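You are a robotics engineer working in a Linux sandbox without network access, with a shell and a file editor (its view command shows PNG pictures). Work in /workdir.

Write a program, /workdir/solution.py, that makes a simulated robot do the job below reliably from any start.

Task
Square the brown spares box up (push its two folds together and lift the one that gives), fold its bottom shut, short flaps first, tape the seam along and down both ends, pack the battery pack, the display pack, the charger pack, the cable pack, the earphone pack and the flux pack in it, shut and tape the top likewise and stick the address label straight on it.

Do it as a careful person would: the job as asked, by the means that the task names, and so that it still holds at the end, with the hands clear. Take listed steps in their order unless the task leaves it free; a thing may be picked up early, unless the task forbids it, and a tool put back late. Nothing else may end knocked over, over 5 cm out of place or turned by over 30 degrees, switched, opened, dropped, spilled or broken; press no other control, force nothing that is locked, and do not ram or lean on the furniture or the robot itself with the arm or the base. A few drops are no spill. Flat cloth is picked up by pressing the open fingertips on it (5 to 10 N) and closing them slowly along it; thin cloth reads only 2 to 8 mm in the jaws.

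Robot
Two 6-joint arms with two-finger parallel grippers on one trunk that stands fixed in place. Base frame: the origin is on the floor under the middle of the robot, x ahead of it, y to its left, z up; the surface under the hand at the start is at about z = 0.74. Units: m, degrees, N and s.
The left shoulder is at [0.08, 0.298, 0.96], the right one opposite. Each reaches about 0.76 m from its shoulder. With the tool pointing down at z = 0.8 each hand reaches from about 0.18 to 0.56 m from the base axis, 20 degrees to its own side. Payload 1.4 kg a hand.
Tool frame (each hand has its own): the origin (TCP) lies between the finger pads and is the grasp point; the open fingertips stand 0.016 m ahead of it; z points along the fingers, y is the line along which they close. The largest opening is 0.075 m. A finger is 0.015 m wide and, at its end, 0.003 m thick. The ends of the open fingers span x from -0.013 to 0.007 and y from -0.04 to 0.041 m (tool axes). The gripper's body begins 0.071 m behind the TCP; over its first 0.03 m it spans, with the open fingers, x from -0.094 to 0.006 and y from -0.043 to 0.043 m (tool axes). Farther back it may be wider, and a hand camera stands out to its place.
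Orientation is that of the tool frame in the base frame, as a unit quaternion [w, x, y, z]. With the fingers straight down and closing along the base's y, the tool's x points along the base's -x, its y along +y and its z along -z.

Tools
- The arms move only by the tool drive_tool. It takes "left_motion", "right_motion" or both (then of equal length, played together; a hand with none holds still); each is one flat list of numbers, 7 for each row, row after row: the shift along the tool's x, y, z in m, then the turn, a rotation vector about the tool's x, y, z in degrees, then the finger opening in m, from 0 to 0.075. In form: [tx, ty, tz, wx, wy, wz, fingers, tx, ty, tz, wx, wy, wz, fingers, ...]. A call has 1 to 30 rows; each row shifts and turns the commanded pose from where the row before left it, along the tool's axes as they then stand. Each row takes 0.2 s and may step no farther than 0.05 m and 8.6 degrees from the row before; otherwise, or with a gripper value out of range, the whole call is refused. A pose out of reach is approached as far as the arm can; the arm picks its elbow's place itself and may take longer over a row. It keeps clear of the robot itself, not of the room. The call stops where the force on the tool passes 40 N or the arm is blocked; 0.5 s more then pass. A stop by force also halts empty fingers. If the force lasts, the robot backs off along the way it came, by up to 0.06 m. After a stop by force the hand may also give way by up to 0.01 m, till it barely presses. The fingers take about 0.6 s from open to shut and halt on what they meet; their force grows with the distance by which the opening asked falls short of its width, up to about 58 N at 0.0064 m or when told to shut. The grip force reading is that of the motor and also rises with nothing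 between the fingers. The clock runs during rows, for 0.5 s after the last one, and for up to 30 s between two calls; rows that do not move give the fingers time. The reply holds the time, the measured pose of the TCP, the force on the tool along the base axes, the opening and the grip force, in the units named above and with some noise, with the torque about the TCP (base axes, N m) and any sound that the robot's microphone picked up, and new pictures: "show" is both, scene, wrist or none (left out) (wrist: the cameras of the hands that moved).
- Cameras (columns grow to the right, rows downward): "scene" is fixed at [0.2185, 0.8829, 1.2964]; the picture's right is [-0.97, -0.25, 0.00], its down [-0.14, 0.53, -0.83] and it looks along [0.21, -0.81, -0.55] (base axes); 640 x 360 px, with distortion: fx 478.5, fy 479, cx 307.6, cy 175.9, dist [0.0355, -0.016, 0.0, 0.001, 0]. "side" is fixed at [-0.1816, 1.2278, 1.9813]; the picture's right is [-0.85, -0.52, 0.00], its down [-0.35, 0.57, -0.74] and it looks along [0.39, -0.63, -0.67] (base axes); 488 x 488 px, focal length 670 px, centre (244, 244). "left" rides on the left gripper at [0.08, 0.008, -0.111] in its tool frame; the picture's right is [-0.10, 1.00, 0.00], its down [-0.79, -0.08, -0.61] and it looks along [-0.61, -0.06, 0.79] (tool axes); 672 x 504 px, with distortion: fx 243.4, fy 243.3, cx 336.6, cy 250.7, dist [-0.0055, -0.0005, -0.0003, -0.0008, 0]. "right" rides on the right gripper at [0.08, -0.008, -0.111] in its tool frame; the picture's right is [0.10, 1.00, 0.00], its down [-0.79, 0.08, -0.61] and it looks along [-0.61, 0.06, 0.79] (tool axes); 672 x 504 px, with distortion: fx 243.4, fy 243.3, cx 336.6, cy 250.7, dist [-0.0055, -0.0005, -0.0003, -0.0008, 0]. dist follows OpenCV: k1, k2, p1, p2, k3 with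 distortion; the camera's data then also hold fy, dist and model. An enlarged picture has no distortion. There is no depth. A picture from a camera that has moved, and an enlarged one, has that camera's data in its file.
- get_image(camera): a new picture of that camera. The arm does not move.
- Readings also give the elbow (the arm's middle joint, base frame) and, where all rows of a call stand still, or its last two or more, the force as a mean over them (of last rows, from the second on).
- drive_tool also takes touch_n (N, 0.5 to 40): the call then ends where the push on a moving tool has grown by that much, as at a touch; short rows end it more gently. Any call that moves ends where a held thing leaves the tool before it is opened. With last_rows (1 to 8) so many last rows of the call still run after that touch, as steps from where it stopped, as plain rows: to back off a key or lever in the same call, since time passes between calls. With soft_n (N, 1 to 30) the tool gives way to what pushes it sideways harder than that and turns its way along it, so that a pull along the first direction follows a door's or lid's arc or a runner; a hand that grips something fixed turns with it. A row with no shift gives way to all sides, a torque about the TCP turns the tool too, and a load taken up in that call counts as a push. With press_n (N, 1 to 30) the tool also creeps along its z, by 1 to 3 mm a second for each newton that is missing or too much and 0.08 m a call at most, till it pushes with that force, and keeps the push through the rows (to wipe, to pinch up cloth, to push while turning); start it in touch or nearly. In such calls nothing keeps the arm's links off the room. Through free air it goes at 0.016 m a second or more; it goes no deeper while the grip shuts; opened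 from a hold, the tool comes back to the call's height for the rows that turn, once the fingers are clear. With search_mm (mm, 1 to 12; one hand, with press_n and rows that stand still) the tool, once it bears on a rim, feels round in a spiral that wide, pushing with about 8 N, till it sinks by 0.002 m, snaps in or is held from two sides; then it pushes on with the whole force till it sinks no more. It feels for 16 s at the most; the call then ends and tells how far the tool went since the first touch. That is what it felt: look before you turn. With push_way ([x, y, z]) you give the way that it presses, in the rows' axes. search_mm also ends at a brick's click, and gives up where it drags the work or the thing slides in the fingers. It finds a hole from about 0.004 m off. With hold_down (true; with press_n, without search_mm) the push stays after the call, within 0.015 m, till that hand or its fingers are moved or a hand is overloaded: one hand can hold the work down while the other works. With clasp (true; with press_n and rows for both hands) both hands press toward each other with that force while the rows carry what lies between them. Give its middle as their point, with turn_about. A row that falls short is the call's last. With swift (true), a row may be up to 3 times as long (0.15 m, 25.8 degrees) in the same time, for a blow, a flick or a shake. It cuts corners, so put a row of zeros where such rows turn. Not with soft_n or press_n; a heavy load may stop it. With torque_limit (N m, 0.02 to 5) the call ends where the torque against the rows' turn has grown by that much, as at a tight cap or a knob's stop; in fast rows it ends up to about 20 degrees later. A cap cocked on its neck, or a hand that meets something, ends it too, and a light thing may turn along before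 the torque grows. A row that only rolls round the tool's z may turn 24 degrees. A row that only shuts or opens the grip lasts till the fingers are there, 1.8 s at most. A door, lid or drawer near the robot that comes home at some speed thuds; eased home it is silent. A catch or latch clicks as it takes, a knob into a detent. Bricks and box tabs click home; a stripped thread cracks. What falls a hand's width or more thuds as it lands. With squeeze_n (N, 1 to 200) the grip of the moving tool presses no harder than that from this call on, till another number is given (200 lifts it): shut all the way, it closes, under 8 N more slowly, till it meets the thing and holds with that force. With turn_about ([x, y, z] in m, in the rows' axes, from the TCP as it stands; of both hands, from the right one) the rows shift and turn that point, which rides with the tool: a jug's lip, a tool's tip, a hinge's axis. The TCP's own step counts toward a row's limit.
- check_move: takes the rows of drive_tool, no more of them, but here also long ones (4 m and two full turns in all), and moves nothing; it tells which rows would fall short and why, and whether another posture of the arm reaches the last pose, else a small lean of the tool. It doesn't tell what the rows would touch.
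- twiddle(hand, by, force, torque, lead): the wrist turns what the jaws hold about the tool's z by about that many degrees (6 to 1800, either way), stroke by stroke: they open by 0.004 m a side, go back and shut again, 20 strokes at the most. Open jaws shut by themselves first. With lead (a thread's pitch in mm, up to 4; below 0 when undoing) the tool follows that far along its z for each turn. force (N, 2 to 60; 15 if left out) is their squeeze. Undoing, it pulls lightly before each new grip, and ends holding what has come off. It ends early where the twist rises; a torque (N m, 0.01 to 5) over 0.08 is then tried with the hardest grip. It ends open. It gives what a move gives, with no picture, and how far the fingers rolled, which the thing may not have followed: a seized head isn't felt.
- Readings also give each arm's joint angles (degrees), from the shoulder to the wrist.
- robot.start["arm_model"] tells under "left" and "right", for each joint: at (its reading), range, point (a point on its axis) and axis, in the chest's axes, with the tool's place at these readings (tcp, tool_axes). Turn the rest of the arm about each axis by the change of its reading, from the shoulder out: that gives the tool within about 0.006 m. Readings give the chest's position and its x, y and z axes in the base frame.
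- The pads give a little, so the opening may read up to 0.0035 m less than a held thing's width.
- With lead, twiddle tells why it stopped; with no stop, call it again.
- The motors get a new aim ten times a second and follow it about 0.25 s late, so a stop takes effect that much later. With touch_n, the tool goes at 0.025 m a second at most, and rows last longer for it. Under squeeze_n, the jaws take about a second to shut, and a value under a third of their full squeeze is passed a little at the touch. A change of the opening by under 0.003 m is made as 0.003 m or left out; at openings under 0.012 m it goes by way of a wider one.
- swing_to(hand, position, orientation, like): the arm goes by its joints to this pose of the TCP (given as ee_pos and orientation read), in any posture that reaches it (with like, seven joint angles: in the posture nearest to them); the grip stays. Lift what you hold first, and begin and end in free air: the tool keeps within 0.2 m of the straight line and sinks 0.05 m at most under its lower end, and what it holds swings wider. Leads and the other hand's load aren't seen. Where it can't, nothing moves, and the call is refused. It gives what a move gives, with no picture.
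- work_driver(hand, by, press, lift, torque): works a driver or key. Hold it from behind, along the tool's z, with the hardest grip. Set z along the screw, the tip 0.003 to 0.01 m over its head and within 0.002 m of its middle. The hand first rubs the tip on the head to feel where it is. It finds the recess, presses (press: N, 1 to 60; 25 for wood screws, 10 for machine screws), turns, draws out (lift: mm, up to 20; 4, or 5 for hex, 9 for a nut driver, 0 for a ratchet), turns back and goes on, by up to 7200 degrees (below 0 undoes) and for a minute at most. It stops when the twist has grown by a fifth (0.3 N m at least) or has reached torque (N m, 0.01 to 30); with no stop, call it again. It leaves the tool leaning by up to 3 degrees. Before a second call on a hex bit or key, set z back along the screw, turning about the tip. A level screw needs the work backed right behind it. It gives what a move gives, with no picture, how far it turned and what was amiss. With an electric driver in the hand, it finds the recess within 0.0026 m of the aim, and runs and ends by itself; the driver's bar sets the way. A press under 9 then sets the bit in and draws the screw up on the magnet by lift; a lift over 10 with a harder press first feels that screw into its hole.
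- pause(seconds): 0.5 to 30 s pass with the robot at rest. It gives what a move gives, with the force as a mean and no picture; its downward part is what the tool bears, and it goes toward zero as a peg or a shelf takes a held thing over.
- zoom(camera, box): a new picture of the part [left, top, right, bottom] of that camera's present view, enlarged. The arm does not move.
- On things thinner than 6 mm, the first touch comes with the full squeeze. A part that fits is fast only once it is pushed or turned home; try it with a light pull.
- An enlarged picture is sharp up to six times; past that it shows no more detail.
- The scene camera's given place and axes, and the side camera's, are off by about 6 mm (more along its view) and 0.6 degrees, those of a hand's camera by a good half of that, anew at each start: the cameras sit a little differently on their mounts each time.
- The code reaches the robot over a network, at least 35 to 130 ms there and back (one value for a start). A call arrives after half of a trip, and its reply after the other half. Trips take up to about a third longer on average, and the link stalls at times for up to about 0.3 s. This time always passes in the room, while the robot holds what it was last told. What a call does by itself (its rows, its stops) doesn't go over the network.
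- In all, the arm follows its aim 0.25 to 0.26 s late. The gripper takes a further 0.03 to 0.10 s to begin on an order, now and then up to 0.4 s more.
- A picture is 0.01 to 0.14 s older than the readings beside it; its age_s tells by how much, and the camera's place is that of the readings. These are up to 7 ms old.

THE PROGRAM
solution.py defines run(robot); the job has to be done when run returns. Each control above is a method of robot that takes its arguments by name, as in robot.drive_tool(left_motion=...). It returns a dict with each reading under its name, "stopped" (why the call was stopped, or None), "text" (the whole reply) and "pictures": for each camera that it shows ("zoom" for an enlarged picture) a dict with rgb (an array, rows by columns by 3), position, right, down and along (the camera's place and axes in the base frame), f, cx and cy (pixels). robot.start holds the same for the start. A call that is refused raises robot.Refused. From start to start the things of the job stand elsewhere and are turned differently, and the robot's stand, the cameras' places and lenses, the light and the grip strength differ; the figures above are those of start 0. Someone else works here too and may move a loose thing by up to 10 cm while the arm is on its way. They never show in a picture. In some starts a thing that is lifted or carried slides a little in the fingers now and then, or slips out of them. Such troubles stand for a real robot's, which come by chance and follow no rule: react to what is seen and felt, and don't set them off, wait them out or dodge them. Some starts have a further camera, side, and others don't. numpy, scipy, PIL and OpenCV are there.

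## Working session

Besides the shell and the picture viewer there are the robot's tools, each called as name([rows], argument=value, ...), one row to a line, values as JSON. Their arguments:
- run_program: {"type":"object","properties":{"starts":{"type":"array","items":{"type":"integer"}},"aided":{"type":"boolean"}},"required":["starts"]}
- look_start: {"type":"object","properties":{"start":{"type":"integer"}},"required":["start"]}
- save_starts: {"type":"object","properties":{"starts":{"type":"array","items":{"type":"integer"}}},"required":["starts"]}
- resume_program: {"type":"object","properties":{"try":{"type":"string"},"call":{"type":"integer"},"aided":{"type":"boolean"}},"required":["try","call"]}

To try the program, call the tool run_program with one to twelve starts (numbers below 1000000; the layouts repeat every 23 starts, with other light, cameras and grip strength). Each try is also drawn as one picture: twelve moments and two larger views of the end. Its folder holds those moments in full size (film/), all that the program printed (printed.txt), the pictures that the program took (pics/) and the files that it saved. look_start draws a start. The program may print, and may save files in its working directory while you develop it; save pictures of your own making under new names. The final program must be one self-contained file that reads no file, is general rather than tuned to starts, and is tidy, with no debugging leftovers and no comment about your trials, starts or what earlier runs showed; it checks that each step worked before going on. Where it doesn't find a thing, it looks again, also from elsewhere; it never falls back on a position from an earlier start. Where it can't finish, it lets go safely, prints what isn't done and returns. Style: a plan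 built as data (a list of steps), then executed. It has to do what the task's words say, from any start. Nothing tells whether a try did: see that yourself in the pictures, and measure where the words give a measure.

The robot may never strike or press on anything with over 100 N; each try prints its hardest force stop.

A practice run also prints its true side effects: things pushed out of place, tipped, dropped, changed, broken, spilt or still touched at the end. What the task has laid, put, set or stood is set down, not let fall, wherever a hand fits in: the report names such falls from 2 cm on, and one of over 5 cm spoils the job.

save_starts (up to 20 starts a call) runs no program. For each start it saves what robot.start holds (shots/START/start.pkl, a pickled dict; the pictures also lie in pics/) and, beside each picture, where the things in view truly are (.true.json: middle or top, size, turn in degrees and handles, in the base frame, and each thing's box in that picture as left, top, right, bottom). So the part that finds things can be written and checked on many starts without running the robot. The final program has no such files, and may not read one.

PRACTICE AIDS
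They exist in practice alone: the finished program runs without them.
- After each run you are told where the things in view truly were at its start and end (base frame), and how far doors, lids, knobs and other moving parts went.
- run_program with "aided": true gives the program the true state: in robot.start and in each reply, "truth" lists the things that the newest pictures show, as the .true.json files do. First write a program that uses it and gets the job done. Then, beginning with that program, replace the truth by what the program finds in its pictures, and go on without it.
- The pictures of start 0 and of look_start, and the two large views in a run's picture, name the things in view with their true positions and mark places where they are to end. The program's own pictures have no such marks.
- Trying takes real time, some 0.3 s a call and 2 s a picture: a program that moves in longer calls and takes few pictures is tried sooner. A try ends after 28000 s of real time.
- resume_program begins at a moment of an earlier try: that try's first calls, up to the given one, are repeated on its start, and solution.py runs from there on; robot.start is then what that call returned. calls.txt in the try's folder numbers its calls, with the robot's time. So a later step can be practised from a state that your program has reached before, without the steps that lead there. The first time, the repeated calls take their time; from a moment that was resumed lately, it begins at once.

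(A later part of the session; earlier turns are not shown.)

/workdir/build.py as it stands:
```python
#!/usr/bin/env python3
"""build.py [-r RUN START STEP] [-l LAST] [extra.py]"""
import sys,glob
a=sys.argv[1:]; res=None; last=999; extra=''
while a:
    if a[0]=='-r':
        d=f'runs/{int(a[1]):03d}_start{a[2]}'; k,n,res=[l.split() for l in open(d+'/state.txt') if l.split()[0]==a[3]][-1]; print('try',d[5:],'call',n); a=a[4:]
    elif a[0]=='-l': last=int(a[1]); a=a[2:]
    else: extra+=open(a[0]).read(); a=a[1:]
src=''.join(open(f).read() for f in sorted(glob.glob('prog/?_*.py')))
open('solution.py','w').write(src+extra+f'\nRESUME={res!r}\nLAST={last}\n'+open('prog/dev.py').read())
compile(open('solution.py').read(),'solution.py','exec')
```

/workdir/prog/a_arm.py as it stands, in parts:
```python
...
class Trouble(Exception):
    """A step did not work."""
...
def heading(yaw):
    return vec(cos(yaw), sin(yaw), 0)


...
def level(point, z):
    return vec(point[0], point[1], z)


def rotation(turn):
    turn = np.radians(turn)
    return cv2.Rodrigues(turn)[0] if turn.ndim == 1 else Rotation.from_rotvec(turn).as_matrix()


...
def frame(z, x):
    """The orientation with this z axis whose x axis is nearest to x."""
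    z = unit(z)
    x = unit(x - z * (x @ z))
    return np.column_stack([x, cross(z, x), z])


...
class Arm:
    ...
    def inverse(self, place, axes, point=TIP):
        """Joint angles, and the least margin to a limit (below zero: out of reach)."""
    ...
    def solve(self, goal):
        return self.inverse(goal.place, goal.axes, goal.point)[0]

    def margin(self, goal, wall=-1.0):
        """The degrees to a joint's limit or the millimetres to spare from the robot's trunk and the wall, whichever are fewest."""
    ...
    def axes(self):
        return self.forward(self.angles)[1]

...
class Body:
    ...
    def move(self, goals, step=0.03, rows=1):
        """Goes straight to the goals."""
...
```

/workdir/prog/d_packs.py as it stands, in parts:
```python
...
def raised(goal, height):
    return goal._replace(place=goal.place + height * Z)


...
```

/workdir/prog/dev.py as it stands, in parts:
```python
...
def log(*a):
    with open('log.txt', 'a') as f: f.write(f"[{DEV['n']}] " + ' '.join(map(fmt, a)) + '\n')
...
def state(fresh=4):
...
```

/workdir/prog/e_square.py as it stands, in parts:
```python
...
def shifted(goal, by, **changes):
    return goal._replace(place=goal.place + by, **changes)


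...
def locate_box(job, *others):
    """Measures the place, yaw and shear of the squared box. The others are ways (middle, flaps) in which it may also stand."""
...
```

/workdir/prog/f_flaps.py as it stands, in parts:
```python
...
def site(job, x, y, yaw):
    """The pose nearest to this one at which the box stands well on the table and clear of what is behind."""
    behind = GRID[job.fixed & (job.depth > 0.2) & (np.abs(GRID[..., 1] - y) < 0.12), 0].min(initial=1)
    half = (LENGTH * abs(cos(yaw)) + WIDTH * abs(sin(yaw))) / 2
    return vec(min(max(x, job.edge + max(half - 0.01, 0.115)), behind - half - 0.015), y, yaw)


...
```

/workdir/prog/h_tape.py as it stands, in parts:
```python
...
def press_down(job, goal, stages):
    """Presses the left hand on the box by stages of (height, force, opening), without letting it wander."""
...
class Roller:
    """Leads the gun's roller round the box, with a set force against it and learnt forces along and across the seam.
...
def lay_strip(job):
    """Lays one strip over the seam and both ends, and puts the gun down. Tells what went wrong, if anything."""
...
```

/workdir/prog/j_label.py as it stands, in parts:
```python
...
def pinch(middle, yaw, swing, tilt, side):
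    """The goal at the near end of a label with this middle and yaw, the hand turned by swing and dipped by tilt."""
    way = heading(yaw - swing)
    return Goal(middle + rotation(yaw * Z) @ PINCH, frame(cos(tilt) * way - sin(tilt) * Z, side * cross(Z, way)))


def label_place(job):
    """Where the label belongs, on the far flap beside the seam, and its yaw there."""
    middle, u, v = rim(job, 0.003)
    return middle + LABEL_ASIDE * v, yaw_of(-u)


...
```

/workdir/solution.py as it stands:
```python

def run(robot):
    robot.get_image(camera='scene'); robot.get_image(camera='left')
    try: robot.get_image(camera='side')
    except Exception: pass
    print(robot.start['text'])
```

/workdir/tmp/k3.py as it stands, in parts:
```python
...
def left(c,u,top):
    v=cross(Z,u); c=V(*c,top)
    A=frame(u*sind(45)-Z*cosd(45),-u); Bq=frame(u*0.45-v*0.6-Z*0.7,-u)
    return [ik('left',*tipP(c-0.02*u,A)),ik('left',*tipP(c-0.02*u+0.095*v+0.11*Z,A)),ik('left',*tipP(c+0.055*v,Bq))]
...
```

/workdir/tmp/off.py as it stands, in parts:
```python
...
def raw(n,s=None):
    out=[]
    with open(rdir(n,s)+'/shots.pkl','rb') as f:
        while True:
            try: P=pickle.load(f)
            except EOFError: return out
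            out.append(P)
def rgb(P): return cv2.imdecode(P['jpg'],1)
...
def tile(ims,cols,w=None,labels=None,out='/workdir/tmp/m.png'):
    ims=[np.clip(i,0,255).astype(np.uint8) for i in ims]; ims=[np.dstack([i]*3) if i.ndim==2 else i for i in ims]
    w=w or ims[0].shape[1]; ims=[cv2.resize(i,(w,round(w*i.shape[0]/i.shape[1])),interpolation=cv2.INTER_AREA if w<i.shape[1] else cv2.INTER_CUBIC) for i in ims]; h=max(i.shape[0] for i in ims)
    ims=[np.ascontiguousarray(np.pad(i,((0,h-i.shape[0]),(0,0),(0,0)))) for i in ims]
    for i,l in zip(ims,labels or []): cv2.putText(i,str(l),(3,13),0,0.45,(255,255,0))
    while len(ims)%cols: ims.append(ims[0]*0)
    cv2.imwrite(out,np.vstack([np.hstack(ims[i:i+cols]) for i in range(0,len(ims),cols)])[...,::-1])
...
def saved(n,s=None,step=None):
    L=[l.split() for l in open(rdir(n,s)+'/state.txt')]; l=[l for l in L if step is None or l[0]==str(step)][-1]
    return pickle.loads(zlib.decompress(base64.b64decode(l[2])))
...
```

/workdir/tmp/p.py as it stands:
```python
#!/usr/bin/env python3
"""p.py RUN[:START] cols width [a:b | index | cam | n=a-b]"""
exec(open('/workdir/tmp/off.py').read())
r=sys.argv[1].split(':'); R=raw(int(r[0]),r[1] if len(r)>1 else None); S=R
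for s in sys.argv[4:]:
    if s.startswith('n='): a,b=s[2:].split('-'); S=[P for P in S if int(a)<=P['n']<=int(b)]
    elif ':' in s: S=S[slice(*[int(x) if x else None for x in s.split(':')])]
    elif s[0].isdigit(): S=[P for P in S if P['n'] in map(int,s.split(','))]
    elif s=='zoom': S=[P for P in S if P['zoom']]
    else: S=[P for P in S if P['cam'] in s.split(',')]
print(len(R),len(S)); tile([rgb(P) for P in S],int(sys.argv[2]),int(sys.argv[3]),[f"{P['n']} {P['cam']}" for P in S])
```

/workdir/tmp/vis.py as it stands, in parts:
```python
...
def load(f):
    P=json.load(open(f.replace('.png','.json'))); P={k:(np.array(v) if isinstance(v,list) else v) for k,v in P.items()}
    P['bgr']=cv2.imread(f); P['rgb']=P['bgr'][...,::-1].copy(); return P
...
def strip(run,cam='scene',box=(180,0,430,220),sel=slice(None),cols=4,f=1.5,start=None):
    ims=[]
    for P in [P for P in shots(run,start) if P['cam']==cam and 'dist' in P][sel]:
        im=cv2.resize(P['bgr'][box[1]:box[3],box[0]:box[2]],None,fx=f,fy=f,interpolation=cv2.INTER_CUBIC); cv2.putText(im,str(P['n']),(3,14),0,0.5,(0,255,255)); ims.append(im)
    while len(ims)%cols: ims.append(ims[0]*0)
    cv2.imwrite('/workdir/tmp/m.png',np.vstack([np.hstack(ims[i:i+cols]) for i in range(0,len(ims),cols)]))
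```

resume_program(try="088_start11", call=339)

```text
start 11: the program ran to its end; ended at 482 s after 3 calls; force stops 0; side effects: so gun is still touched; so carton is still touched; picture: runs/089_start11/film.png
truly, at the start (base frame, m): brown spares box middle [0.432, 0.141, 0.742], turned -84.0 degrees; battery pack middle [0.613, 0.34, 0.751], turned -77.0 degrees; brown spares box inside top [0.39, 0.136, 0.818], turned -84.0 degrees; display pack middle [0.408, 0.394, 0.752], turned 54.0 degrees; charger pack middle [0.5, 0.326, 0.758], turned 163.0 degrees; cable pack middle [0.614, 0.166, 0.754], turned 94.0 degrees; earphone pack middle [0.711, 0.288, 0.755], turned -20.0 degrees; flux pack middle [0.645, 0.486, 0.756], turned 111.0 degrees; address label middle [0.673, -0.353, 0.815], turned -82.0 degrees; brown spares box back bottom flap middle [0.362, -0.018, 0.751], turned to 0.0 degrees (shut 90.0, open 0.0); brown spares box left bottom flap middle [0.346, 0.167, 0.748], turned to 0.0 degrees (shut 90.0, open 0.0); brown spares box front bottom flap middle [0.346, 0.131, 0.742], turned to 0.0 degrees (shut 90.0, open 0.0); brown spares box left wall middle [0.428, 0.176, 0.748], turned to 2.0 degrees (shut 90.0, open 0.0); brown spares box back wall middle [0.448, -0.008, 0.751], turned to 178.0 degrees (shut 90.0, open 0.0); brown spares box left top flap middle [0.51, 0.185, 0.748], turned to 0.0 degrees (shut 90.0, open 0.0); brown spares box front top flap middle [0.518, 0.15, 0.742], turned to 0.0 degrees (shut 90.0, open 0.0)
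truly, at the end (base frame, m): brown spares box middle [0.413, -0.085, 0.864], turned -31.0 degrees; battery pack middle [0.613, 0.34, 0.751], turned -77.0 degrees; display pack middle [0.408, 0.394, 0.752], turned 54.0 degrees; charger pack middle [0.408, 0.504, 0.758], turned -179.0 degrees; cable pack middle [0.505, 0.495, 0.754], turned 175.0 degrees; earphone pack middle [0.711, 0.288, 0.755], turned -20.0 degrees; flux pack middle [0.645, 0.486, 0.756], turned 111.0 degrees; address label middle [0.673, -0.353, 0.815], turned -82.0 degrees; red tape gun middle [0.427, -0.194, 0.771], turned -40.0 degrees; brown spares box front top flap middle [0.413, -0.086, 0.778], turned to -1.4 degrees (shut 90.0, open 0.0); brown spares box right top flap middle [0.551, -0.079, 0.782], turned to 0.0 degrees (shut 90.0, open 0.0); brown spares box front bottom flap middle [0.429, -0.06, 0.936], turned to 51.2 degrees (shut 90.0, open 0.0); brown spares box left top flap middle [0.36, 0.037, 0.782], turned to 0.2 degrees (shut 90.0, open 0.0); brown spares box right wall middle [0.551, -0.079, 0.864], turned to 87.5 degrees (shut 90.0, open 0.0); brown spares box right bottom flap middle [0.52, -0.058, 0.907], turned to 92.5 degrees (shut 90.0, open 0.0); brown spares box left wall middle [0.36, 0.037, 0.864], turned to 87.5 degrees (shut 90.0, open 0.0)
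truly, parts that move: brown spares box back bottom flap turns from 90 (shut) to 0 (open) degrees: 0 at the start, -21.6 to 90.5 on the way, 51.5 at the end; brown spares box left bottom flap turns from 90 (shut) to 0 (open) degrees: 0 at the start, 0 to 154.4 on the way, 93.5 at the end; brown spares box front bottom flap turns from 90 (shut) to 0 (open) degrees: 0 at the start, 0 to 90.4 on the way, 51.2 at the end; brown spares box left wall turns from 90 (shut) to 0 (open) degrees: 2 at the start, 2 to 135 on the way, 87.5 at the end; brown spares box back wall turns from 90 (shut) to 0 (open) degrees: 178 at the start, 45 to 178 on the way, 92.6 at the end; brown spares box left top flap turns from 90 (shut) to 0 (open) degrees: 0 at the start, 0 to 0.2 on the way, 0.2 at the end; brown spares box front top flap turns from 90 (shut) to 0 (open) degrees: 0 at the start, -1.4 to 3.7 on the way, -1.4 at the end; brown spares box back top flap turns from 90 (shut) to 0 (open) degrees: 0 at the start, -1.2 to 2.5 on the way, 1.4 at the end
clock: 482.1
left_ee_pos: [0.2982, 0.2775, 1.031]
left_orientation: [0.179, 0.003, 0.984, -0.005]
left_force: [1.9, 0.0, 0.8]
left_mean force: [1.71, 0.71, 1.53]
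left_torque: [-0.06, 0.06, 0.05]
left_grip_width: 0.0
left_grasp_force: 41.9
left_joint angles: [5.5, -15.3, 0.0, 106.1, 68.7, 91.4, 4.9]
left_elbow: [0.01, 0.305, 1.2151]
right_ee_pos: [0.3777, -0.1765, 0.7702]
right_orientation: [0.01, 0.933, -0.351, 0.086]
right_force: [-0.9, 0.2, 8.8]
right_mean force: [-1.28, -0.12, 7.4]
right_torque: [0.01, 0.29, -0.02]
right_grip_width: 0.0219
right_grasp_force: 54.4
right_joint angles: [32.5, 27.2, 0.0, 127.0, 20.8, 98.6, -106.7]
right_elbow: [0.179, -0.224, 1.1949]
right joints allow a turn about the tool's z of: [240.0, -10.0]
the right forearm leant on something, up to 9 N
chest position: [0.0, -0.0, 0.9601]
chest axes: [[1.0, 0.0, 0.0001], [0.0, 1.0, 0.0], [-0.0001, 0.0, 1.0]]
```

```bash
cd /workdir && ls runs/089*/pics; python3 - <<'E'
exec(open('/workdir/tmp/off.py').read())
tile([cv2.imread(f)[...,::-1] for f in sorted(glob.glob('runs/089*/pics/*.png')) if 'left' not in f][-2:],2,700)
E
```

```text
379_scene.json
379_scene.png
380_left.json
380_left.png
381_side.json
381_side.png
```

View /workdir/tmp/m.png

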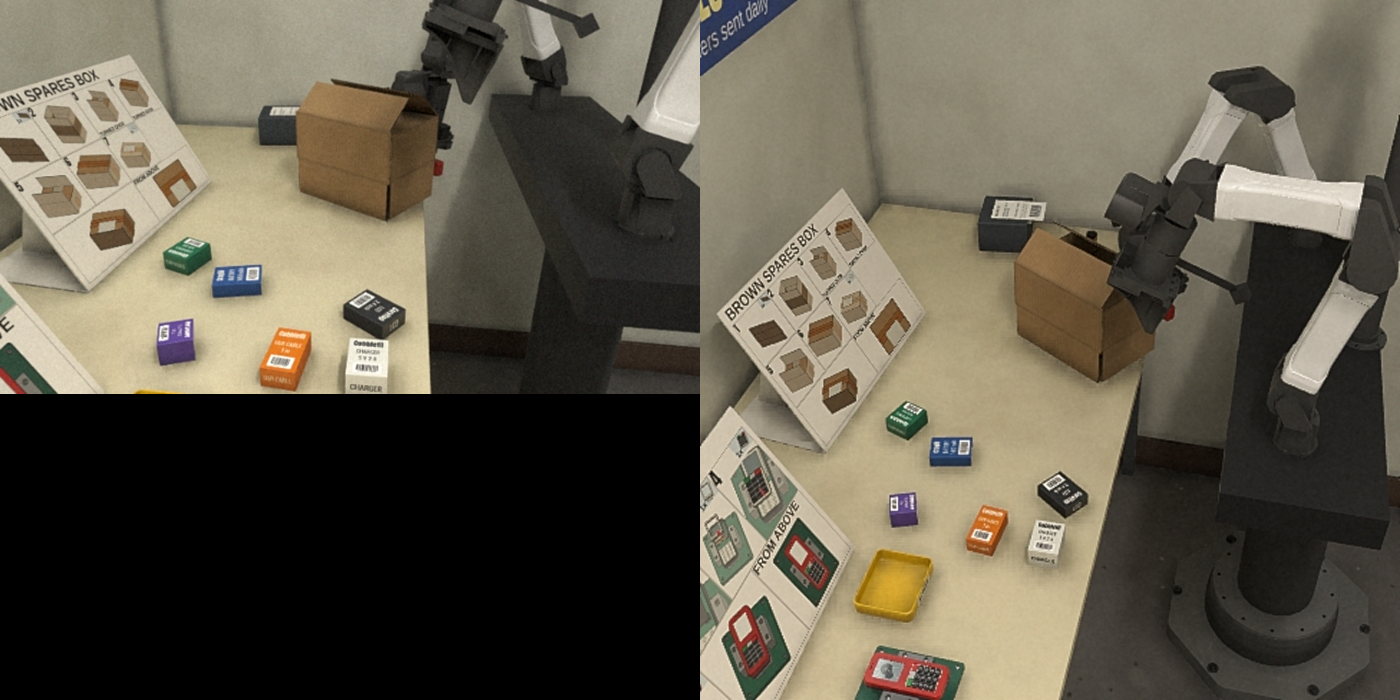

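```bash
cd /workdir && python3 - <<'E'
exec(open('/workdir/tmp/off.py').read())
R=raw(88,27)
S=[P for P in R if P['zoom'] and 300<P['n']<1250]
print([(P['n'],P['cam']) for P in S])
tile([rgb(P) for P in S[-6:]],3,460,[P['n'] for P in S[-6:]])
E
sed -n '/==== 21/,/==== 23/p' runs/088_start27/log.txt | grep "standing\|GUN\|press l" | cut -c1-150 | awk '!/press/||NR%4==0'
```

```text
[(430, 'scene'), (448, 'scene'), (1059, 'scene'), (1063, 'scene'), (1187, 'scene'), (1205, 'scene')]
[959] standing [0.4475 -0.02238 -35.66 91.43] (0.7385) 432 T: c=[0.4388 -0.01906 0.79] front=[0.483, 0.044, 0.79] yaw=-36.0 tilt=90 th=[89.0] FB=90 FT
[988] press l tip [0.426 -0.006 0.84] e [-6 5 -11] F (-2.9 2.4 15) g 0.049
[993] GUN centre [3 -1 -3] handle [4 1 -3] roller~ [2 -4 -3] box shift [-10 -2] -36 90 0
[1012] GUN centre [4 -4 -5] handle [4 2 -6] roller~ [4 -13 -4] box shift [-9 -2] -36 90 0
[1025] GUN centre [2 -3 -3] handle [2 2 -4] roller~ [2 -10 -2] box shift [-9 -2] -36 90 0
[1032] press l tip [0.473 0.032 0.838] e [-0 2 -3] F (3.6 0.6 16.3) g 0
[1034] GUN centre [2 -3 -3] handle [2 2 -4] roller~ [2 -10 -2] box shift [-9 -2] -36 90 0
[1042] GUN centre [4 -4 -5] handle [4 2 -6] roller~ [4 -13 -4] box shift [-9 -2] -36 90 0
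[1050] GUN centre [8 -4 -4] handle [9 1 -6] roller~ [6 -12 -1] box shift [-9 -2] -36 90 0
[1058] GUN centre [5 -4 -6] handle [6 0 -7] roller~ [4 -10 -4] box shift [-9 -2] -36 90 0
[1062] GUN centre [8 -3 -8] handle [8 2 -10] roller~ [8 -10 -5] box shift [-9 -2] -36 90 0
[1085] standing [0.4464 -0.02192 -35.76 91.07] (0.7996 0.6545) 427 T: c=[0.4398 -0.01906 0.79] front=[0.484, 0.044, 0.79] yaw=-36.0 tilt=90 th=[89.0] 
[1113] press l tip [0.417 -0.001 0.841] e [-14 10 -20] F (-3.2 3.6 11.6) g 0.0596
[1119] GUN centre [-14 -2 -3] handle [-14 -2 -4] roller~ [-14 -2 -2] box shift [7 -2] -35 90 0
[1138] GUN centre [-12 -3 -5] handle [-13 -2 -6] roller~ [-10 -4 -4] box shift [7 -2] -35 90 0
[1153] GUN centre [-15 -3 -4] handle [-15 -2 -4] roller~ [-15 -4 -4] box shift [7 -2] -35 90 0
[1159] press l tip [0.471 0.032 0.839] e [-1 1 -2] F (-3.6 2.8 7.9) g 0
[1162] GUN centre [-14 -2 -3] handle [-14 -1 -4] roller~ [-14 -4 -2] box shift [7 -2] -35 90 0
[1170] GUN centre [-12 -2 -5] handle [-12 -2 -5] roller~ [-12 -2 -5] box shift [7 -2] -35 90 0
[1178] GUN centre [-8 -3 -3] handle [-8 -3 -5] roller~ [-8 -3 0] box shift [7 -2] -35 90 0
[1186] GUN centre [-13 -3 -6] handle [-12 -4 -6] roller~ [-14 -2 -6] box shift [7 -2] -35 90 0
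[1197] GUN centre [-12 -4 -5] handle [-11 -4 -5] roller~ [-14 -4 -5] box shift [7 -2] -35 90 0
[1204] GUN centre [-12 -3 -9] handle [-11 -2 -10] roller~ [-14 -4 -8] box shift [7 -2] -35 90 0
[1227] standing [0.4583 -0.0296 -35.4 90.92] (0.7732 0.6636) 416 T: c=[0.4519 -0.02783 0.79] front=[0.495, 0.036, 0.79] yaw=-35.0 tilt=90 th=[89.0] FT
```

View /workdir/tmp/m.png

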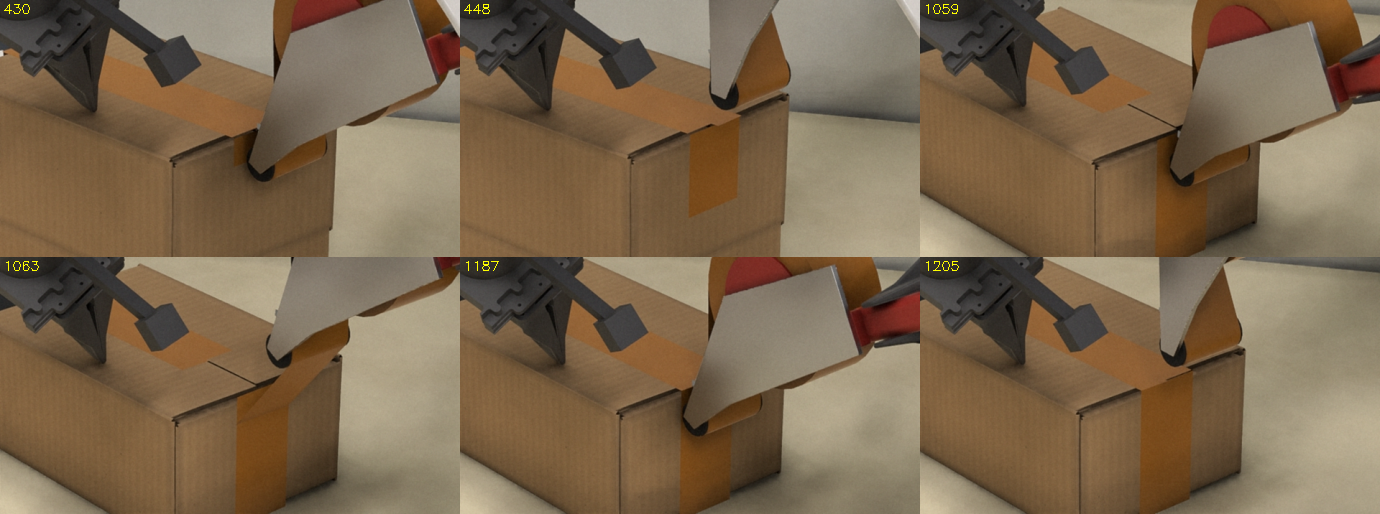

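```bash
cd /workdir; sed -n '/==== 22/,/FAULT/p' runs/088_start27/log.txt | grep "\] grip \[\|side 90\|side 0" | cut -c1-100 | awk '/grip/||NR%3==0||NR>42'; sed -n '/==== 9 /,/==== 10/p' runs/088_start27/log.txt | grep "\] grip \[\|GUN" | cut -c1-100
```

```text
[974] grip [9.506 0.002313 7.938e-05 -6.162e-05] 0.9508 58 0.0218
[980] grip [12.99 0.0009831 3.325e-05 0.001277] 0.614 35 0.0218
[992] grip [12.6 2.098e-05 -0.0001219 0.001194] 0.5263 30 0.0218
[996] side 0 lean 0 at [139 -61] miss [-1 -0] N 0 [1.4 -0.8] 
[999] side 0 lean 0 at [124 -63] miss [1 -0] N 4 [1.4 -0.8] 
[1002] side 0 lean 0 at [122 -54] miss [2 1] N 5.5 [1.7 -0.9] rip
[1005] side 0 lean 0 at [122 -38] miss [1 0] N 5.5 [2.4 -1.2] 
[1008] side 0 lean 0 at [122 -22] miss [0 1] N 5.5 [2.1 -0.9] 
[1011] grip [15.04 0.0009799 -0.0002743 0.001735] 0.7895 45 0.0218
[1017] side 90 lean 0 at [94 14] miss [-1 2] N 6 [0.3 -0.8] 
[1020] side 90 lean 1 at [74 14] miss [3 -1] N 5.5 [0.6 -0.3] 
[1023] side 90 lean 2 at [48 14] miss [0 -0] N 5.5 [0.9 -0.8] rip
[1033] grip [15.11 0.0009564 -0.0005224 0.001579] 0.807 46 0.0218
[1035] side 90 lean 6 at [22 14] miss [-6 -1] N 5.5 [0.9 -0.8] rip
[1038] side 90 lean 20 at [-2 14] miss [-0 1] N 5.5 [0.1 -0.4] 
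[1041] grip [15.47 0.001467 -0.000789 0.001717] 0.8246 47 0.0218
[1045] side 90 lean 43 at [-51 13] miss [1 0] N 5.5 [0 -0.2] rip
[1046] side 90 lean 47 at [-61 13] miss [1 1] N 5.5 [0.2 -0.4] 
[1047] side 90 lean 52 at [-70 13] miss [2 1] N 5.5 [0.1 -0.1] 
[1048] side 90 lean 56 at [-79 12] miss [3 3] N 5.5 [0.3 -0.2] 
[1049] grip [15.64 0.002227 -0.0006592 0.00137] 0.8621 50 0.0218
[1051] side 90 lean 61 at [-91 12] miss [1 2] N 5.5 [0.4 -0] 
[1052] side 90 lean 61 at [-100 12] miss [2 1] N 5 [0.3 0.2] 
[345] grip [9.133 0.0001286 -1.836e-05 -0.0009204] 0.9672 59 0.0218
[351] grip [9.77 0.001852 -5.609e-05 0.001314] 0.8871 55 0.0218
[363] grip [9.615 0.001311 -0.0001168 0.0007413] 0.8525 52 0.0218
[364] GUN centre [4 -3 -5] handle [4 -0 -5] roller~ [4 -8 -5] box shift [-11 0] -31 90 0
[382] grip [9.157 -0.0003995 -0.0002135 0.0007408] 0.85 51 0.0218
[383] GUN centre [6 -3 -6] handle [6 -1 -7] roller~ [6 -6 -4] box shift [-11 0] -31 90 0
[396] GUN centre [2 -3 -4] handle [3 -0 -4] roller~ [0 -8 -4] box shift [-11 0] -31 90 0
[404] grip [9.201 -0.0002869 -0.0002765 0.0007449] 0.8667 52 0.0218
[405] GUN centre [3 -3 -5] handle [4 -0 -5] roller~ [2 -8 -5] box shift [-11 0] -31 90 0
[412] grip [9.014 -0.0007166 -0.0003475 0.0007523] 0.85 51 0.0218
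[413] GUN centre [4 -2 -4] handle [5 -1 -5] roller~ [2 -4 -2] box shift [-11 -0] -31 90 0
[420] grip [10.79 0.0005085 -0.0003543 0.001387] 0.7627 45 0.0218
[421] GUN centre [8 -4 -4] handle [8 1 -5] roller~ [8 -12 -2] box shift [-11 -0] -31 90 0
[429] GUN centre [3 -5 -6] handle [4 -2 -6] roller~ [2 -10 -6] box shift [-10 0] -31 90 0
[439] grip [10.6 -0.000248 -0.000406 0.001108] 0.7241 42 0.0218
[440] GUN centre [3 -5 -6] handle [4 -2 -7] roller~ [2 -10 -4] box shift [-10 -0] -30 90 0
[447] GUN centre [-0 -3 -13] handle [-0 -1 -13] roller~ [0 -6 -13] box shift [-3 1] -28 90 0
```

```bash
cd /workdir && cat > exp/x43.py <<'E'

MODE = [0]
_goal = Roller.goal
def goal(self, along, up, lean):
    g = _goal(self, along, up, lean)
    if self.side != 90 or (along == 0 and up == 0): return g
    k = np.clip((0.06 - along) / 0.15, 0, 1)
    if MODE[0] < 2: return shifted(g, (0.007 * min(k * 20, 1) + 0.015 * k) * (1 - 2 * MODE[0]) * self.v)
    return g._replace(axes=rotation((2 * min(k * 20, 1) + 7 * k) * self.u * (5 - 2 * MODE[0])) @ g.axes)
Roller.goal = goal
def hold_beside(job):
    (middle, u, v), body, left = rim(job, 0.003), job.body, job.left
    goal, here = Goal(middle - 0.01 * u + 0.068 * v, frame(0.45 * u - Z - 0.75 * v, -u), 0), left.goal()
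    body.move({left: here}, rows=2)
    body.move({left: raised(here, 0.015)})
    body.move({left: raised(goal, 0.015)})
    body.move({left: raised(goal, 0.002)}, rows=2)
    return press_down(job, goal, [(0, force, 0) for force in (3, 9, 18)])
def lay_last_leg(*a): raise Trouble('skip')
def tests(job):
    for MODE[0] in range(4):
        log('MODE', MODE[0]); lay_strip(job); locate_box(job, (job.middle, vec(90, 90, 90, 90, *job.flaps[4:])))
PLAN[9] = ('tests', tests)
E
./build.py -r 88 23 9 -l 10 exp/x43.py
```

```text
try 088_start23 call 323
```

resume_program(try="088_start23", call=323, aided=true)

```text
start 23: the program ran to its end; ended at 985 s after 481 calls; force stops 0; side effects: none; picture: runs/090_start23/film.png
truly, at the start (base frame, m): brown spares box middle [0.38, 0.088, 0.742], turned -88.0 degrees; battery pack middle [0.638, 0.177, 0.751], turned 23.0 degrees; brown spares box inside top [0.337, 0.086, 0.818], turned -88.0 degrees; display pack middle [0.36, 0.274, 0.752], turned -154.0 degrees; charger pack middle [0.541, 0.328, 0.758], turned 38.0 degrees; cable pack middle [0.631, 0.374, 0.754], turned -170.0 degrees; earphone pack middle [0.352, 0.425, 0.755], turned 172.0 degrees; flux pack middle [0.45, 0.366, 0.756], turned -152.0 degrees; address label middle [0.606, -0.405, 0.815], turned -83.0 degrees; brown spares box back bottom flap middle [0.3, -0.066, 0.751], turned to 0.0 degrees (shut 90.0, open 0.0); brown spares box back wall middle [0.386, -0.062, 0.751], turned to 178.0 degrees (shut 90.0, open 0.0); brown spares box front bottom flap middle [0.293, 0.084, 0.742], turned to 0.0 degrees (shut 90.0, open 0.0); brown spares box left bottom flap middle [0.296, 0.119, 0.748], turned to 0.0 degrees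 (shut 90.0, open 0.0); brown spares box left wall middle [0.378, 0.123, 0.748], turned to 2.0 degrees (shut 90.0, open 0.0); brown spares box back top flap middle [0.472, -0.058, 0.751], turned to 0.0 degrees (shut 90.0, open 0.0); brown spares box left top flap middle [0.46, 0.126, 0.748], turned to 0.0 degrees (shut 90.0, open 0.0)
truly, at the end (base frame, m): brown spares box middle [0.462, -0.105, 0.864], turned -29.0 degrees; battery pack middle [0.673, 0.294, 0.751], turned 35.0 degrees; brown spares box inside top [0.499, -0.038, 0.906], turned -29.0 degrees; display pack middle [0.35, 0.527, 0.752], turned 8.0 degrees; charger pack middle [0.541, 0.328, 0.758], turned 38.0 degrees; cable pack middle [0.631, 0.374, 0.754], turned -170.0 degrees; earphone pack middle [0.352, 0.425, 0.755], turned 172.0 degrees; flux pack middle [0.45, 0.366, 0.756], turned -152.0 degrees; address label middle [0.606, -0.405, 0.815], turned -83.0 degrees; brown spares box front bottom flap middle [0.48, -0.071, 0.912], turned to 90.3 degrees (shut 90.0, open 0.0); brown spares box left bottom flap middle [0.437, -0.004, 0.906], turned to 93.5 degrees (shut 90.0, open 0.0); brown spares box left wall middle [0.404, 0.016, 0.864], turned to 87.5 degrees (shut 90.0, open 0.0); brown spares box back bottom flap middle [0.523, -0.007, 0.912], turned to 90.4 degrees (shut 90.0, open 0.0); brown spares box right bottom flap middle [0.567, -0.074, 0.906], turned to 93.3 degrees (shut 90.0, open 0.0); brown spares box back wall middle [0.542, 0.026, 0.864], turned to 92.5 degrees (shut 90.0, open 0.0); brown spares box front top flap middle [0.462, -0.104, 0.778], turned to 1.1 degrees (shut 90.0, open 0.0)
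truly, parts that move: brown spares box back bottom flap turns from 90 (shut) to 0 (open) degrees: 0 at the start, -19 to 90.5 on the way, 90.4 at the end; brown spares box back wall turns from 90 (shut) to 0 (open) degrees: 178 at the start, 45 to 178 on the way, 92.5 at the end; brown spares box front bottom flap turns from 90 (shut) to 0 (open) degrees: 0 at the start, -1.5 to 90.4 on the way, 90.3 at the end; brown spares box left bottom flap turns from 90 (shut) to 0 (open) degrees: 0 at the start, 0 to 154.4 on the way, 93.5 at the end; brown spares box left wall turns from 90 (shut) to 0 (open) degrees: 2 at the start, 2 to 135 on the way, 87.5 at the end; brown spares box back top flap turns from 90 (shut) to 0 (open) degrees: 0 at the start, -0.3 to 3.2 on the way, 0.4 at the end; brown spares box left top flap turns from 90 (shut) to 0 (open) degrees: 0 at the start, 0 to 0.1 on the way, 0.1 at the end; brown spares box front top flap turns from 90 (shut) to 0 (open) degrees: 0 at the start, -0.5 to 3.3 on the way, 1.1 at the end
The box is packed, taped and labelled.
```

```bash
cd /workdir && python3 - <<'E'
import re,glob
o=''
for l in open(glob.glob('runs/090*/log.txt')[0]):
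    if 'MODE' in l: o+='\n'+l.strip()+': '
    m=re.search(r'side 90 lean \S+ at \[(\S+) \S+\] miss \[\S+ (\S+)\]',l)
    if m: o+=m[1]+('r ' if 'rip' in l else ' ')
    m=re.search(r'roller~ \[\S+ (\S+) ',l)
    if m: o+=f'<{m[1]}> '
    if 'snap' in l: o+='SNAP '
print(o)
E
tmp/p.py 90 4 340 zoom
```

```text
[323] MODE 0: <-3> <-5> 95 94r 94 93 84r 76 66r 56 48r 41 <-2> <-2> 24r 13 5 -2 -12r -23 <-2> -32 -43 -51 -62 -73 -83 <0> -90 <2> SNAP 
[443] MODE 1: <1> <-1> 114 114r 114 112 103r 94 85r 74 67r 60 49r 42 34r <-1> <0> 24 10r 4 -4r -14 -24 <0> -32 -41 -54 -61 -72 -81 <2> -90 <0> SNAP 
[564] MODE 2: <2> <-2> 114 114 114 113 104r 93 83r 75 66r 57 48r 41 <1> <0> 21r 12 4 -4r -13 -23r <3> -32 -43r -51 -60 -72r -80 <0> -91r <4> SNAP 
[684] MODE 3: <-2> <-4> 108 107 108 106 96r 87 77r 67 59r 49 46 36r <-2> <-4> 28 10r 4 -3 -12r -22 <-4> -31r -40 -50r -64 -70r -80 <-2> -90r <-2> SNAP 
96 4
```

View /workdir/tmp/m.png

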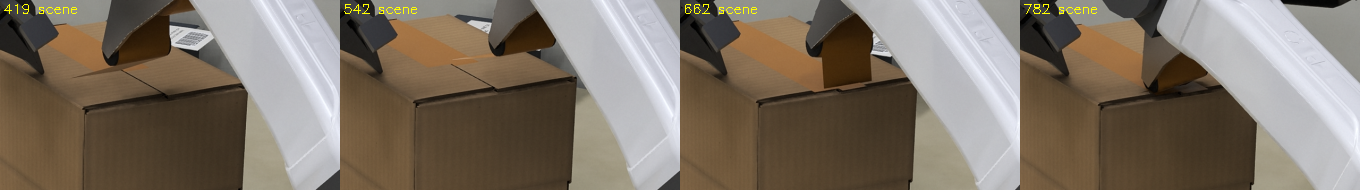

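```bash
cd /workdir; python3 - <<'E'
import re,glob
import numpy as np
for f in sorted(glob.glob('runs/088*/log.txt')):
    last=None; out=[]
    for l in open(f):
        m=re.search(r'side (\d+) lean (\S+) at \[(\S+) (\S+)\].* N (\S+)',l)
        if not m: continue
        s,ln,a,u,N=map(float,m.groups()); p=np.array([a,u])
        if s==0 and N==0: last=None
        if N==2: out.append([int(s),0]); dry=0; last=p
        if last is None: continue
        dry+=abs(p-last)[0 if s==90 else 1]; last=p
        if 'rip' in l: dry=0
        out[-1][1]=max(out[-1][1],int(dry))
    print(f[9:16],[o[1] for o in out])
E
cat > tmp/jobs.py <<'E'
exec(open('/workdir/tmp/off.py').read())
def all_jobs():
    J=pickle.load(open('/workdir/tmp/jobs.pkl','rb')); out={}
    for s,d in sorted(J.items()):
        j=object.__new__(Job); j.__dict__.update(d); j.left,j.right=j.arms=Arm('left',1),Arm('right',-1); out[s]=j
    return out
E
python3 - <<'E'
exec(open('/workdir/tmp/jobs.py').read())
J=pickle.load(open('tmp/jobs.pkl','rb'))
for d in glob.glob('runs/08[1-8]_*/state.txt'):
    r,s=int(d[5:8]),int(d.split('start')[1].split('/')[0])
    if s%23 not in J:
        try: J[s%23]=saved(r,s,2)['job']
        except Exception as e: pass
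pickle.dump(J,open('tmp/jobs.pkl','wb')); print(sorted(set(range(23))-set(J)))
for s,job in all_jobs().items():
    arm=job.right; o=[]
    for by in (-80,-95,-105,-115,-125):
        job.box=vec(*site(job,0.41,0.02,by),90); job.middle=UPRIGHT
        middle, yaw, (target, turn) = level(job.label, TABLE + 0.0757), job.label[2] + 90, label_place(job)
        ways = [(swing, tilt, side) for swing in range(-50, 71, 10) for tilt in (25, 32, 40, 48) for side in (-1, 1)]
        for swing, tilt, side in sorted(ways, key=lambda way: abs(way[0] - 4) + 2 * way[1]):
            goal, laid = pinch(middle, yaw, swing, tilt, side), pinch(target, turn, swing, 22, side)
            before, after = shifted(goal, -0.035 * goal.axes[:, 2]), shifted(goal, 0.07 * Z - 0.025 * heading(yaw), opening=0)
            if all(arm.margin(stage, job.wall) > 3 for stage in (goal, before, after, raised(before, 0.1), laid, raised(laid, 0.1))): o.append(f'{swing},{tilt},{side}'); break
        else: o.append('-')
    print(s,job.label.round(2),round(job.wall,2),*o)
E
```

```text
start10 [17, 20, 37, 10, 24, 13]
start11 [19, 13, 31, 17, 14, 23]
start17 [21, 25, 36, 17, 22, 20]
start18 [18, 22, 30, 15, 22, 22]
start23 [23, 25, 35, 29, 19, 17]
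start25 [20, 20, 33]
start27 [15, 25, 25, 12, 49, 1, 14, 25, 19]
start7/ [16, 25, 34, 15, 28, 20]
[12, 13, 16, 19]
0 [  0.6   -0.41 -83.78] -0.49 30,25,-1 30,25,-1 30,25,-1 30,25,-1 30,25,1
1 [  0.49  -0.45 -92.45] -0.53 10,25,1 10,25,-1 10,25,-1 10,25,-1 10,25,-1
2 [  0.71  -0.44 -81.2 ] -0.54 10,25,1 10,25,1 10,25,1 10,25,1 10,25,1
3 [  0.51  -0.44 -89.53] -0.53 10,25,1 10,25,-1 10,25,-1 10,25,-1 10,25,-1
4 [   0.62   -0.26 -118.46] -0.44 -10,25,1 10,25,-1 0,25,-1 0,25,-1 0,25,-1
5 [  0.59  -0.45 -92.2 ] -0.54 10,25,1 10,25,-1 10,25,-1 10,25,-1 10,25,-1
6 [  0.58  -0.45 -85.99] -0.53 20,25,1 20,25,-1 20,25,-1 20,25,-1 20,25,-1
7 [  0.51  -0.4  -89.69] -0.49 10,25,1 10,25,-1 10,25,-1 10,25,-1 10,25,-1
8 [  0.54  -0.41 -92.7 ] -0.49 10,25,1 10,25,-1 10,25,-1 10,25,-1 10,25,-1
9 [  0.66  -0.35 -91.53] -0.44 10,25,1 10,25,1 10,25,-1 10,25,-1 10,25,-1
10 [  0.48  -0.4  -94.54] -0.48 10,25,1 10,25,-1 10,25,-1 10,25,-1 10,25,-1
11 [  0.67  -0.35 -81.85] -0.43 30,25,-1 30,25,-1 30,25,-1 30,25,-1 30,25,-1
14 [   0.71   -0.32 -119.72] -0.44 0,25,1 0,25,1 0,25,-1 0,25,-1 0,25,-1
15 [   0.62   -0.38 -114.31] -0.53 0,25,1 0,25,1 0,25,-1 0,25,-1 0,25,-1
17 [  0.48  -0.35 -89.27] -0.43 30,25,-1 20,25,-1 20,25,-1 20,25,-1 20,25,-1
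18 [  0.54  -0.35 -91.21] -0.44 10,25,1 10,25,-1 10,25,-1 10,25,-1 10,25,-1
20 [  0.31  -0.41 -88.57] -0.49 - - - - -
21 [  0.68  -0.43 -58.44] -0.59 20,25,1 20,25,1 20,25,1 20,25,1 20,25,1
22 [  0.59  -0.5  -89.85] -0.59 10,25,1 10,25,-1 10,25,-1 10,25,-1 10,25,-1
```

```bash
cd /workdir && python3 - <<'E'
exec(open('/workdir/tmp/jobs.py').read())
for s in (12,13,16,19):
    t=truth0(s); print(s,t['address label']['centre'],t['address label']['yaw'],t['red tape gun']['centre'] if 'red tape gun' in t else None)
job=all_jobs()[20]; print(job.label,job.wall,job.gun,job.edge)
middle, yaw = level(job.label, TABLE + 0.0757), job.label[2] + 90
for arm in job.arms:
  for side in (-1,1):
    print(arm.name,side)
    for tilt in (15,25,35,45,55,65,75,85):
        o=[]
        for swing in range(-20,141,20):
            goal=pinch(middle,yaw,swing,tilt,side); before, after = shifted(goal, -0.03 * goal.axes[:, 2]), shifted(goal, 0.07 * Z - 0.0 * heading(yaw), opening=0)
            o.append(round(min(arm.margin(g,job.wall) for g in (goal,before,after))))
        if max(o)>-15: print('  ',tilt,o)
E
python3 - <<'E'
exec(open('/workdir/tmp/off.py').read())
R=raw(88,17); S=[P for P in R if P['zoom'] and P['n']>1150][:6]
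R=raw(85,20); S+=[P for P in R if P['cam']=='side'][:1]+[P for P in R if P['cam']=='right'][13:14]
tile([rgb(P) for P in S],4,380,[P['n'] for P in S])
E
```

```text
12 [0.509, -0.354, 0.815] -93.0 [0.489, -0.195, 0.769]
13 [0.595, -0.347, 0.815] -90.0 None
16 [0.569, -0.453, 0.815] -94.0 None
19 [0.623, -0.401, 0.815] -93.0 None
[  0.3118  -0.4052 -88.5727] -0.4852357219311849 [ 0.3927 -0.2291 -6.8145] 0.138
left -1
   15 [-250, -122, -64, -53, -53, -45, 0, -52, -140]
   25 [-229, -116, -58, -31, -31, -31, -4, -66, -155]
   35 [-211, -119, -50, -24, -11, -11, -29, -89, -168]
   45 [-196, -125, -62, -22, -10, -24, -60, -114, -181]
left 1
   15 [-330, -209, -84, -74, -67, -37, 3, 6, -49]
   25 [-309, -204, -102, -63, -53, -33, 4, -5, -66]
   35 [-292, -207, -122, -56, -43, -28, 6, -14, -80]
   45 [-278, -212, -143, -82, -42, -25, -14, -41, -95]
right -1
   15 [-83, -168, -175, -53, -53, -45, 0, -11, -22]
   25 [-80, -83, -141, -31, -31, -31, 0, -1, -13]
   35 [-76, -28, -26, -23, -26, -11, -1, 7, -4]
   45 [-69, -28, -16, -4, -24, -6, 8, 14, 4]
   55 [-61, -27, -5, 7, -13, -7, 24, 20, 11]
   65 [-51, -26, -7, 16, 11, 1, 25, 25, 6]
   75 [-41, -26, -14, 8, 31, 19, 25, 17, -4]
   85 [-29, -25, -21, -6, 20, 33, 27, 4, -13]
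right 1
   15 [-111, -70, -177, -189, -67, -33, 3, -5, -15]
   25 [-83, -50, -148, -149, -53, -33, -6, 2, -8]
   35 [-61, -33, -30, -130, -52, -46, -19, -3, -2]
   45 [-52, -19, -17, -38, -38, -60, -31, -12, 2]
   55 [-47, -16, -8, -30, -30, -60, -43, -21, -5]
   65 [-41, -15, -10, -17, -17, -46, -54, -30, -11]
   75 [-34, -15, -15, -6, -6, -35, -62, -40, -18]
   85 [-26, -14, -20, -15, -1, -25, -51, -49, -26]
```

View /workdir/tmp/m.png

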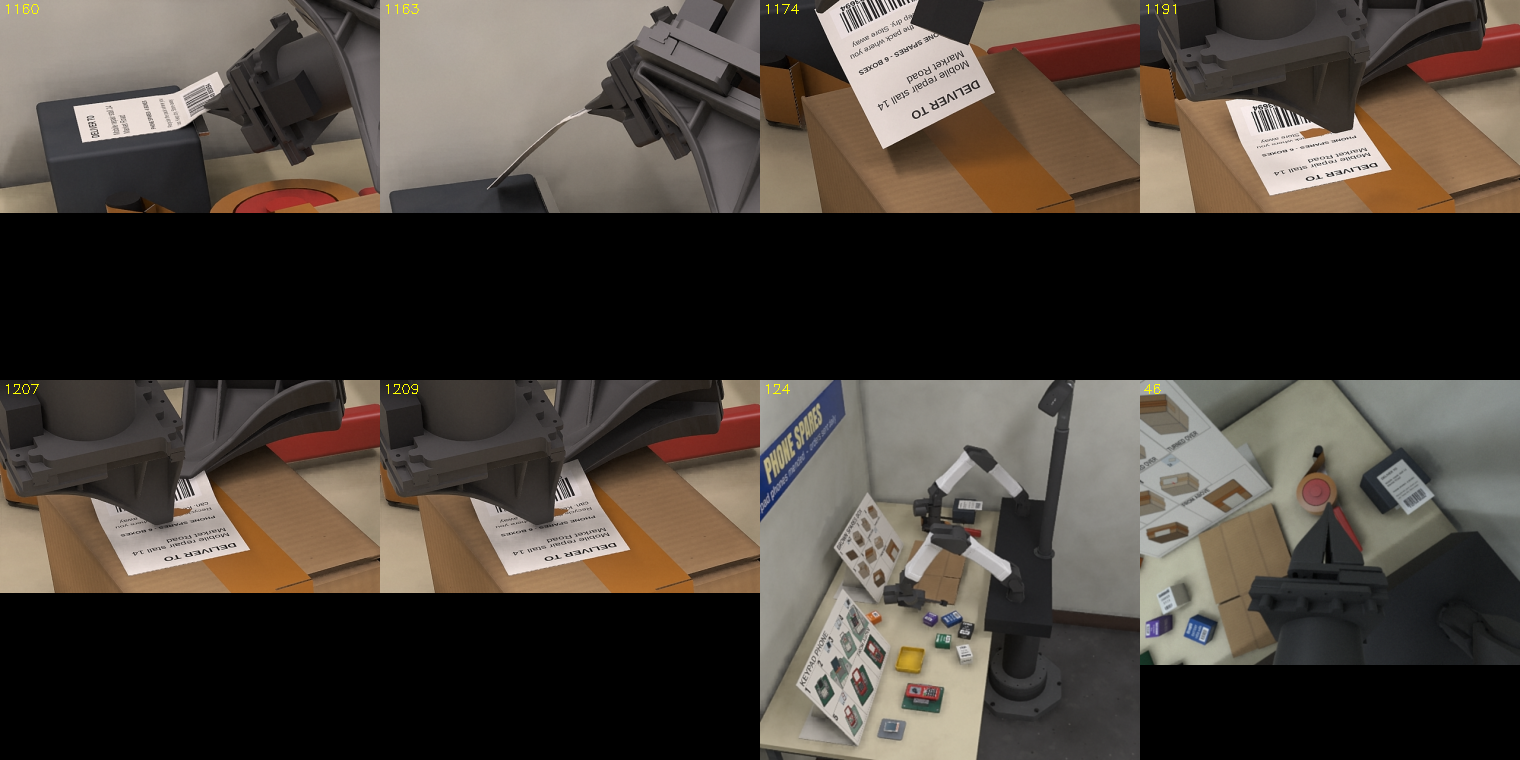

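```bash
cd /workdir && python3 - <<'E'
exec(open('/workdir/tmp/jobs.py').read())
job=all_jobs()[20]; arm=job.right
middle, yaw = level(job.label, TABLE + 0.0757), job.label[2] + 90
for side in (-1,1):
    for tilt in (10,18,25,32):
        o=[]
        for swing in (90,100,110,120):
            goal=pinch(middle,yaw,swing,tilt,side); before, after = shifted(goal, -0.03 * goal.axes[:, 2]), shifted(goal, 0.07 * Z - 0.025 * heading(yaw), opening=0)
            G=(goal,before,after,raised(before,0.1))
            o.append(f"{swing}: j{min(arm.inverse(g.place,g.axes)[1] for g in G):.0f} b{min(arm.margin(g) for g in G):.0f} w{min(arm.margin(g,job.wall) for g in G):.0f}")
        print(side,tilt,o,arm.solve(pinch(middle,yaw,100,tilt,side)).round())
for by in (-70,-80,-95,-105):
    job.box=vec(*site(job,0.41,0.02,by),90); job.middle=UPRIGHT; target,turn=label_place(job)
    print(by,[[round(min(arm.margin(raised(pinch(target,turn,sw,22,side),h)) for h in (0,0.1))) for sw in (90,100,110,120)] for side in (-1,1)])
E
```

```text
-1 10 ['90: j-7 b-23 w-23', '100: j-14 b-14 w-14', '110: j-20 b-20 w-20', '120: j-26 b-26 w-26'] [ 17.  58. 108.  81. 153.  70.]
-1 18 ['90: j2 b-23 w-23', '100: j-6 b-6 w-6', '110: j-13 b-13 w-13', '120: j-19 b-19 w-19'] [ 16.  49. 114.  69. 150.  56.]
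-1 25 ['90: j8 b-22 w-22', '100: j0 b0 w0', '110: j-7 b-7 w-7', '120: j-14 b-14 w-14'] [ 14.  41. 119.  60. 147.  45.]
-1 32 ['90: j13 b-17 w-17', '100: j5 b-0 w-0', '110: j-2 b-2 w-2', '120: j-8 b-8 w-8'] [ 12.  34. 123.  53. 142.  36.]
1 10 ['90: j-2 b-26 w-26', '100: j-7 b-19 w-19', '110: j-13 b-13 w-13', '120: j-18 b-18 w-18'] [  27.   54.  128.   72.  143. -104.]
1 18 ['90: j-4 b-15 w-15', '100: j-4 b-15 w-15', '110: j-9 b-9 w-9', '120: j-14 b-14 w-14'] [  26.   44.  133.   63.  142. -114.]
1 25 ['90: j-15 b-15 w-15', '100: j-6 b-6 w-6', '110: j-6 b-6 w-6', '120: j-11 b-11 w-11'] [  24.   35.  137.   57.  140. -124.]
1 32 ['90: j-26 b-26 w-26', '100: j-15 b-15 w-15', '110: j-7 b-7 w-7', '120: j-7 b-7 w-7'] [  21.   26.  141.   51.  137. -133.]
-70 [[18, 22, 28, 28], [21, 14, 4, -9]]
-80 [[21, 28, 28, 22], [13, 4, -10, -30]]
-95 [[24, 24, 20, 7], [-3, -21, -47, -48]]
-105 [[24, 20, 6, -24], [-23, -49, -46, -24]]
```

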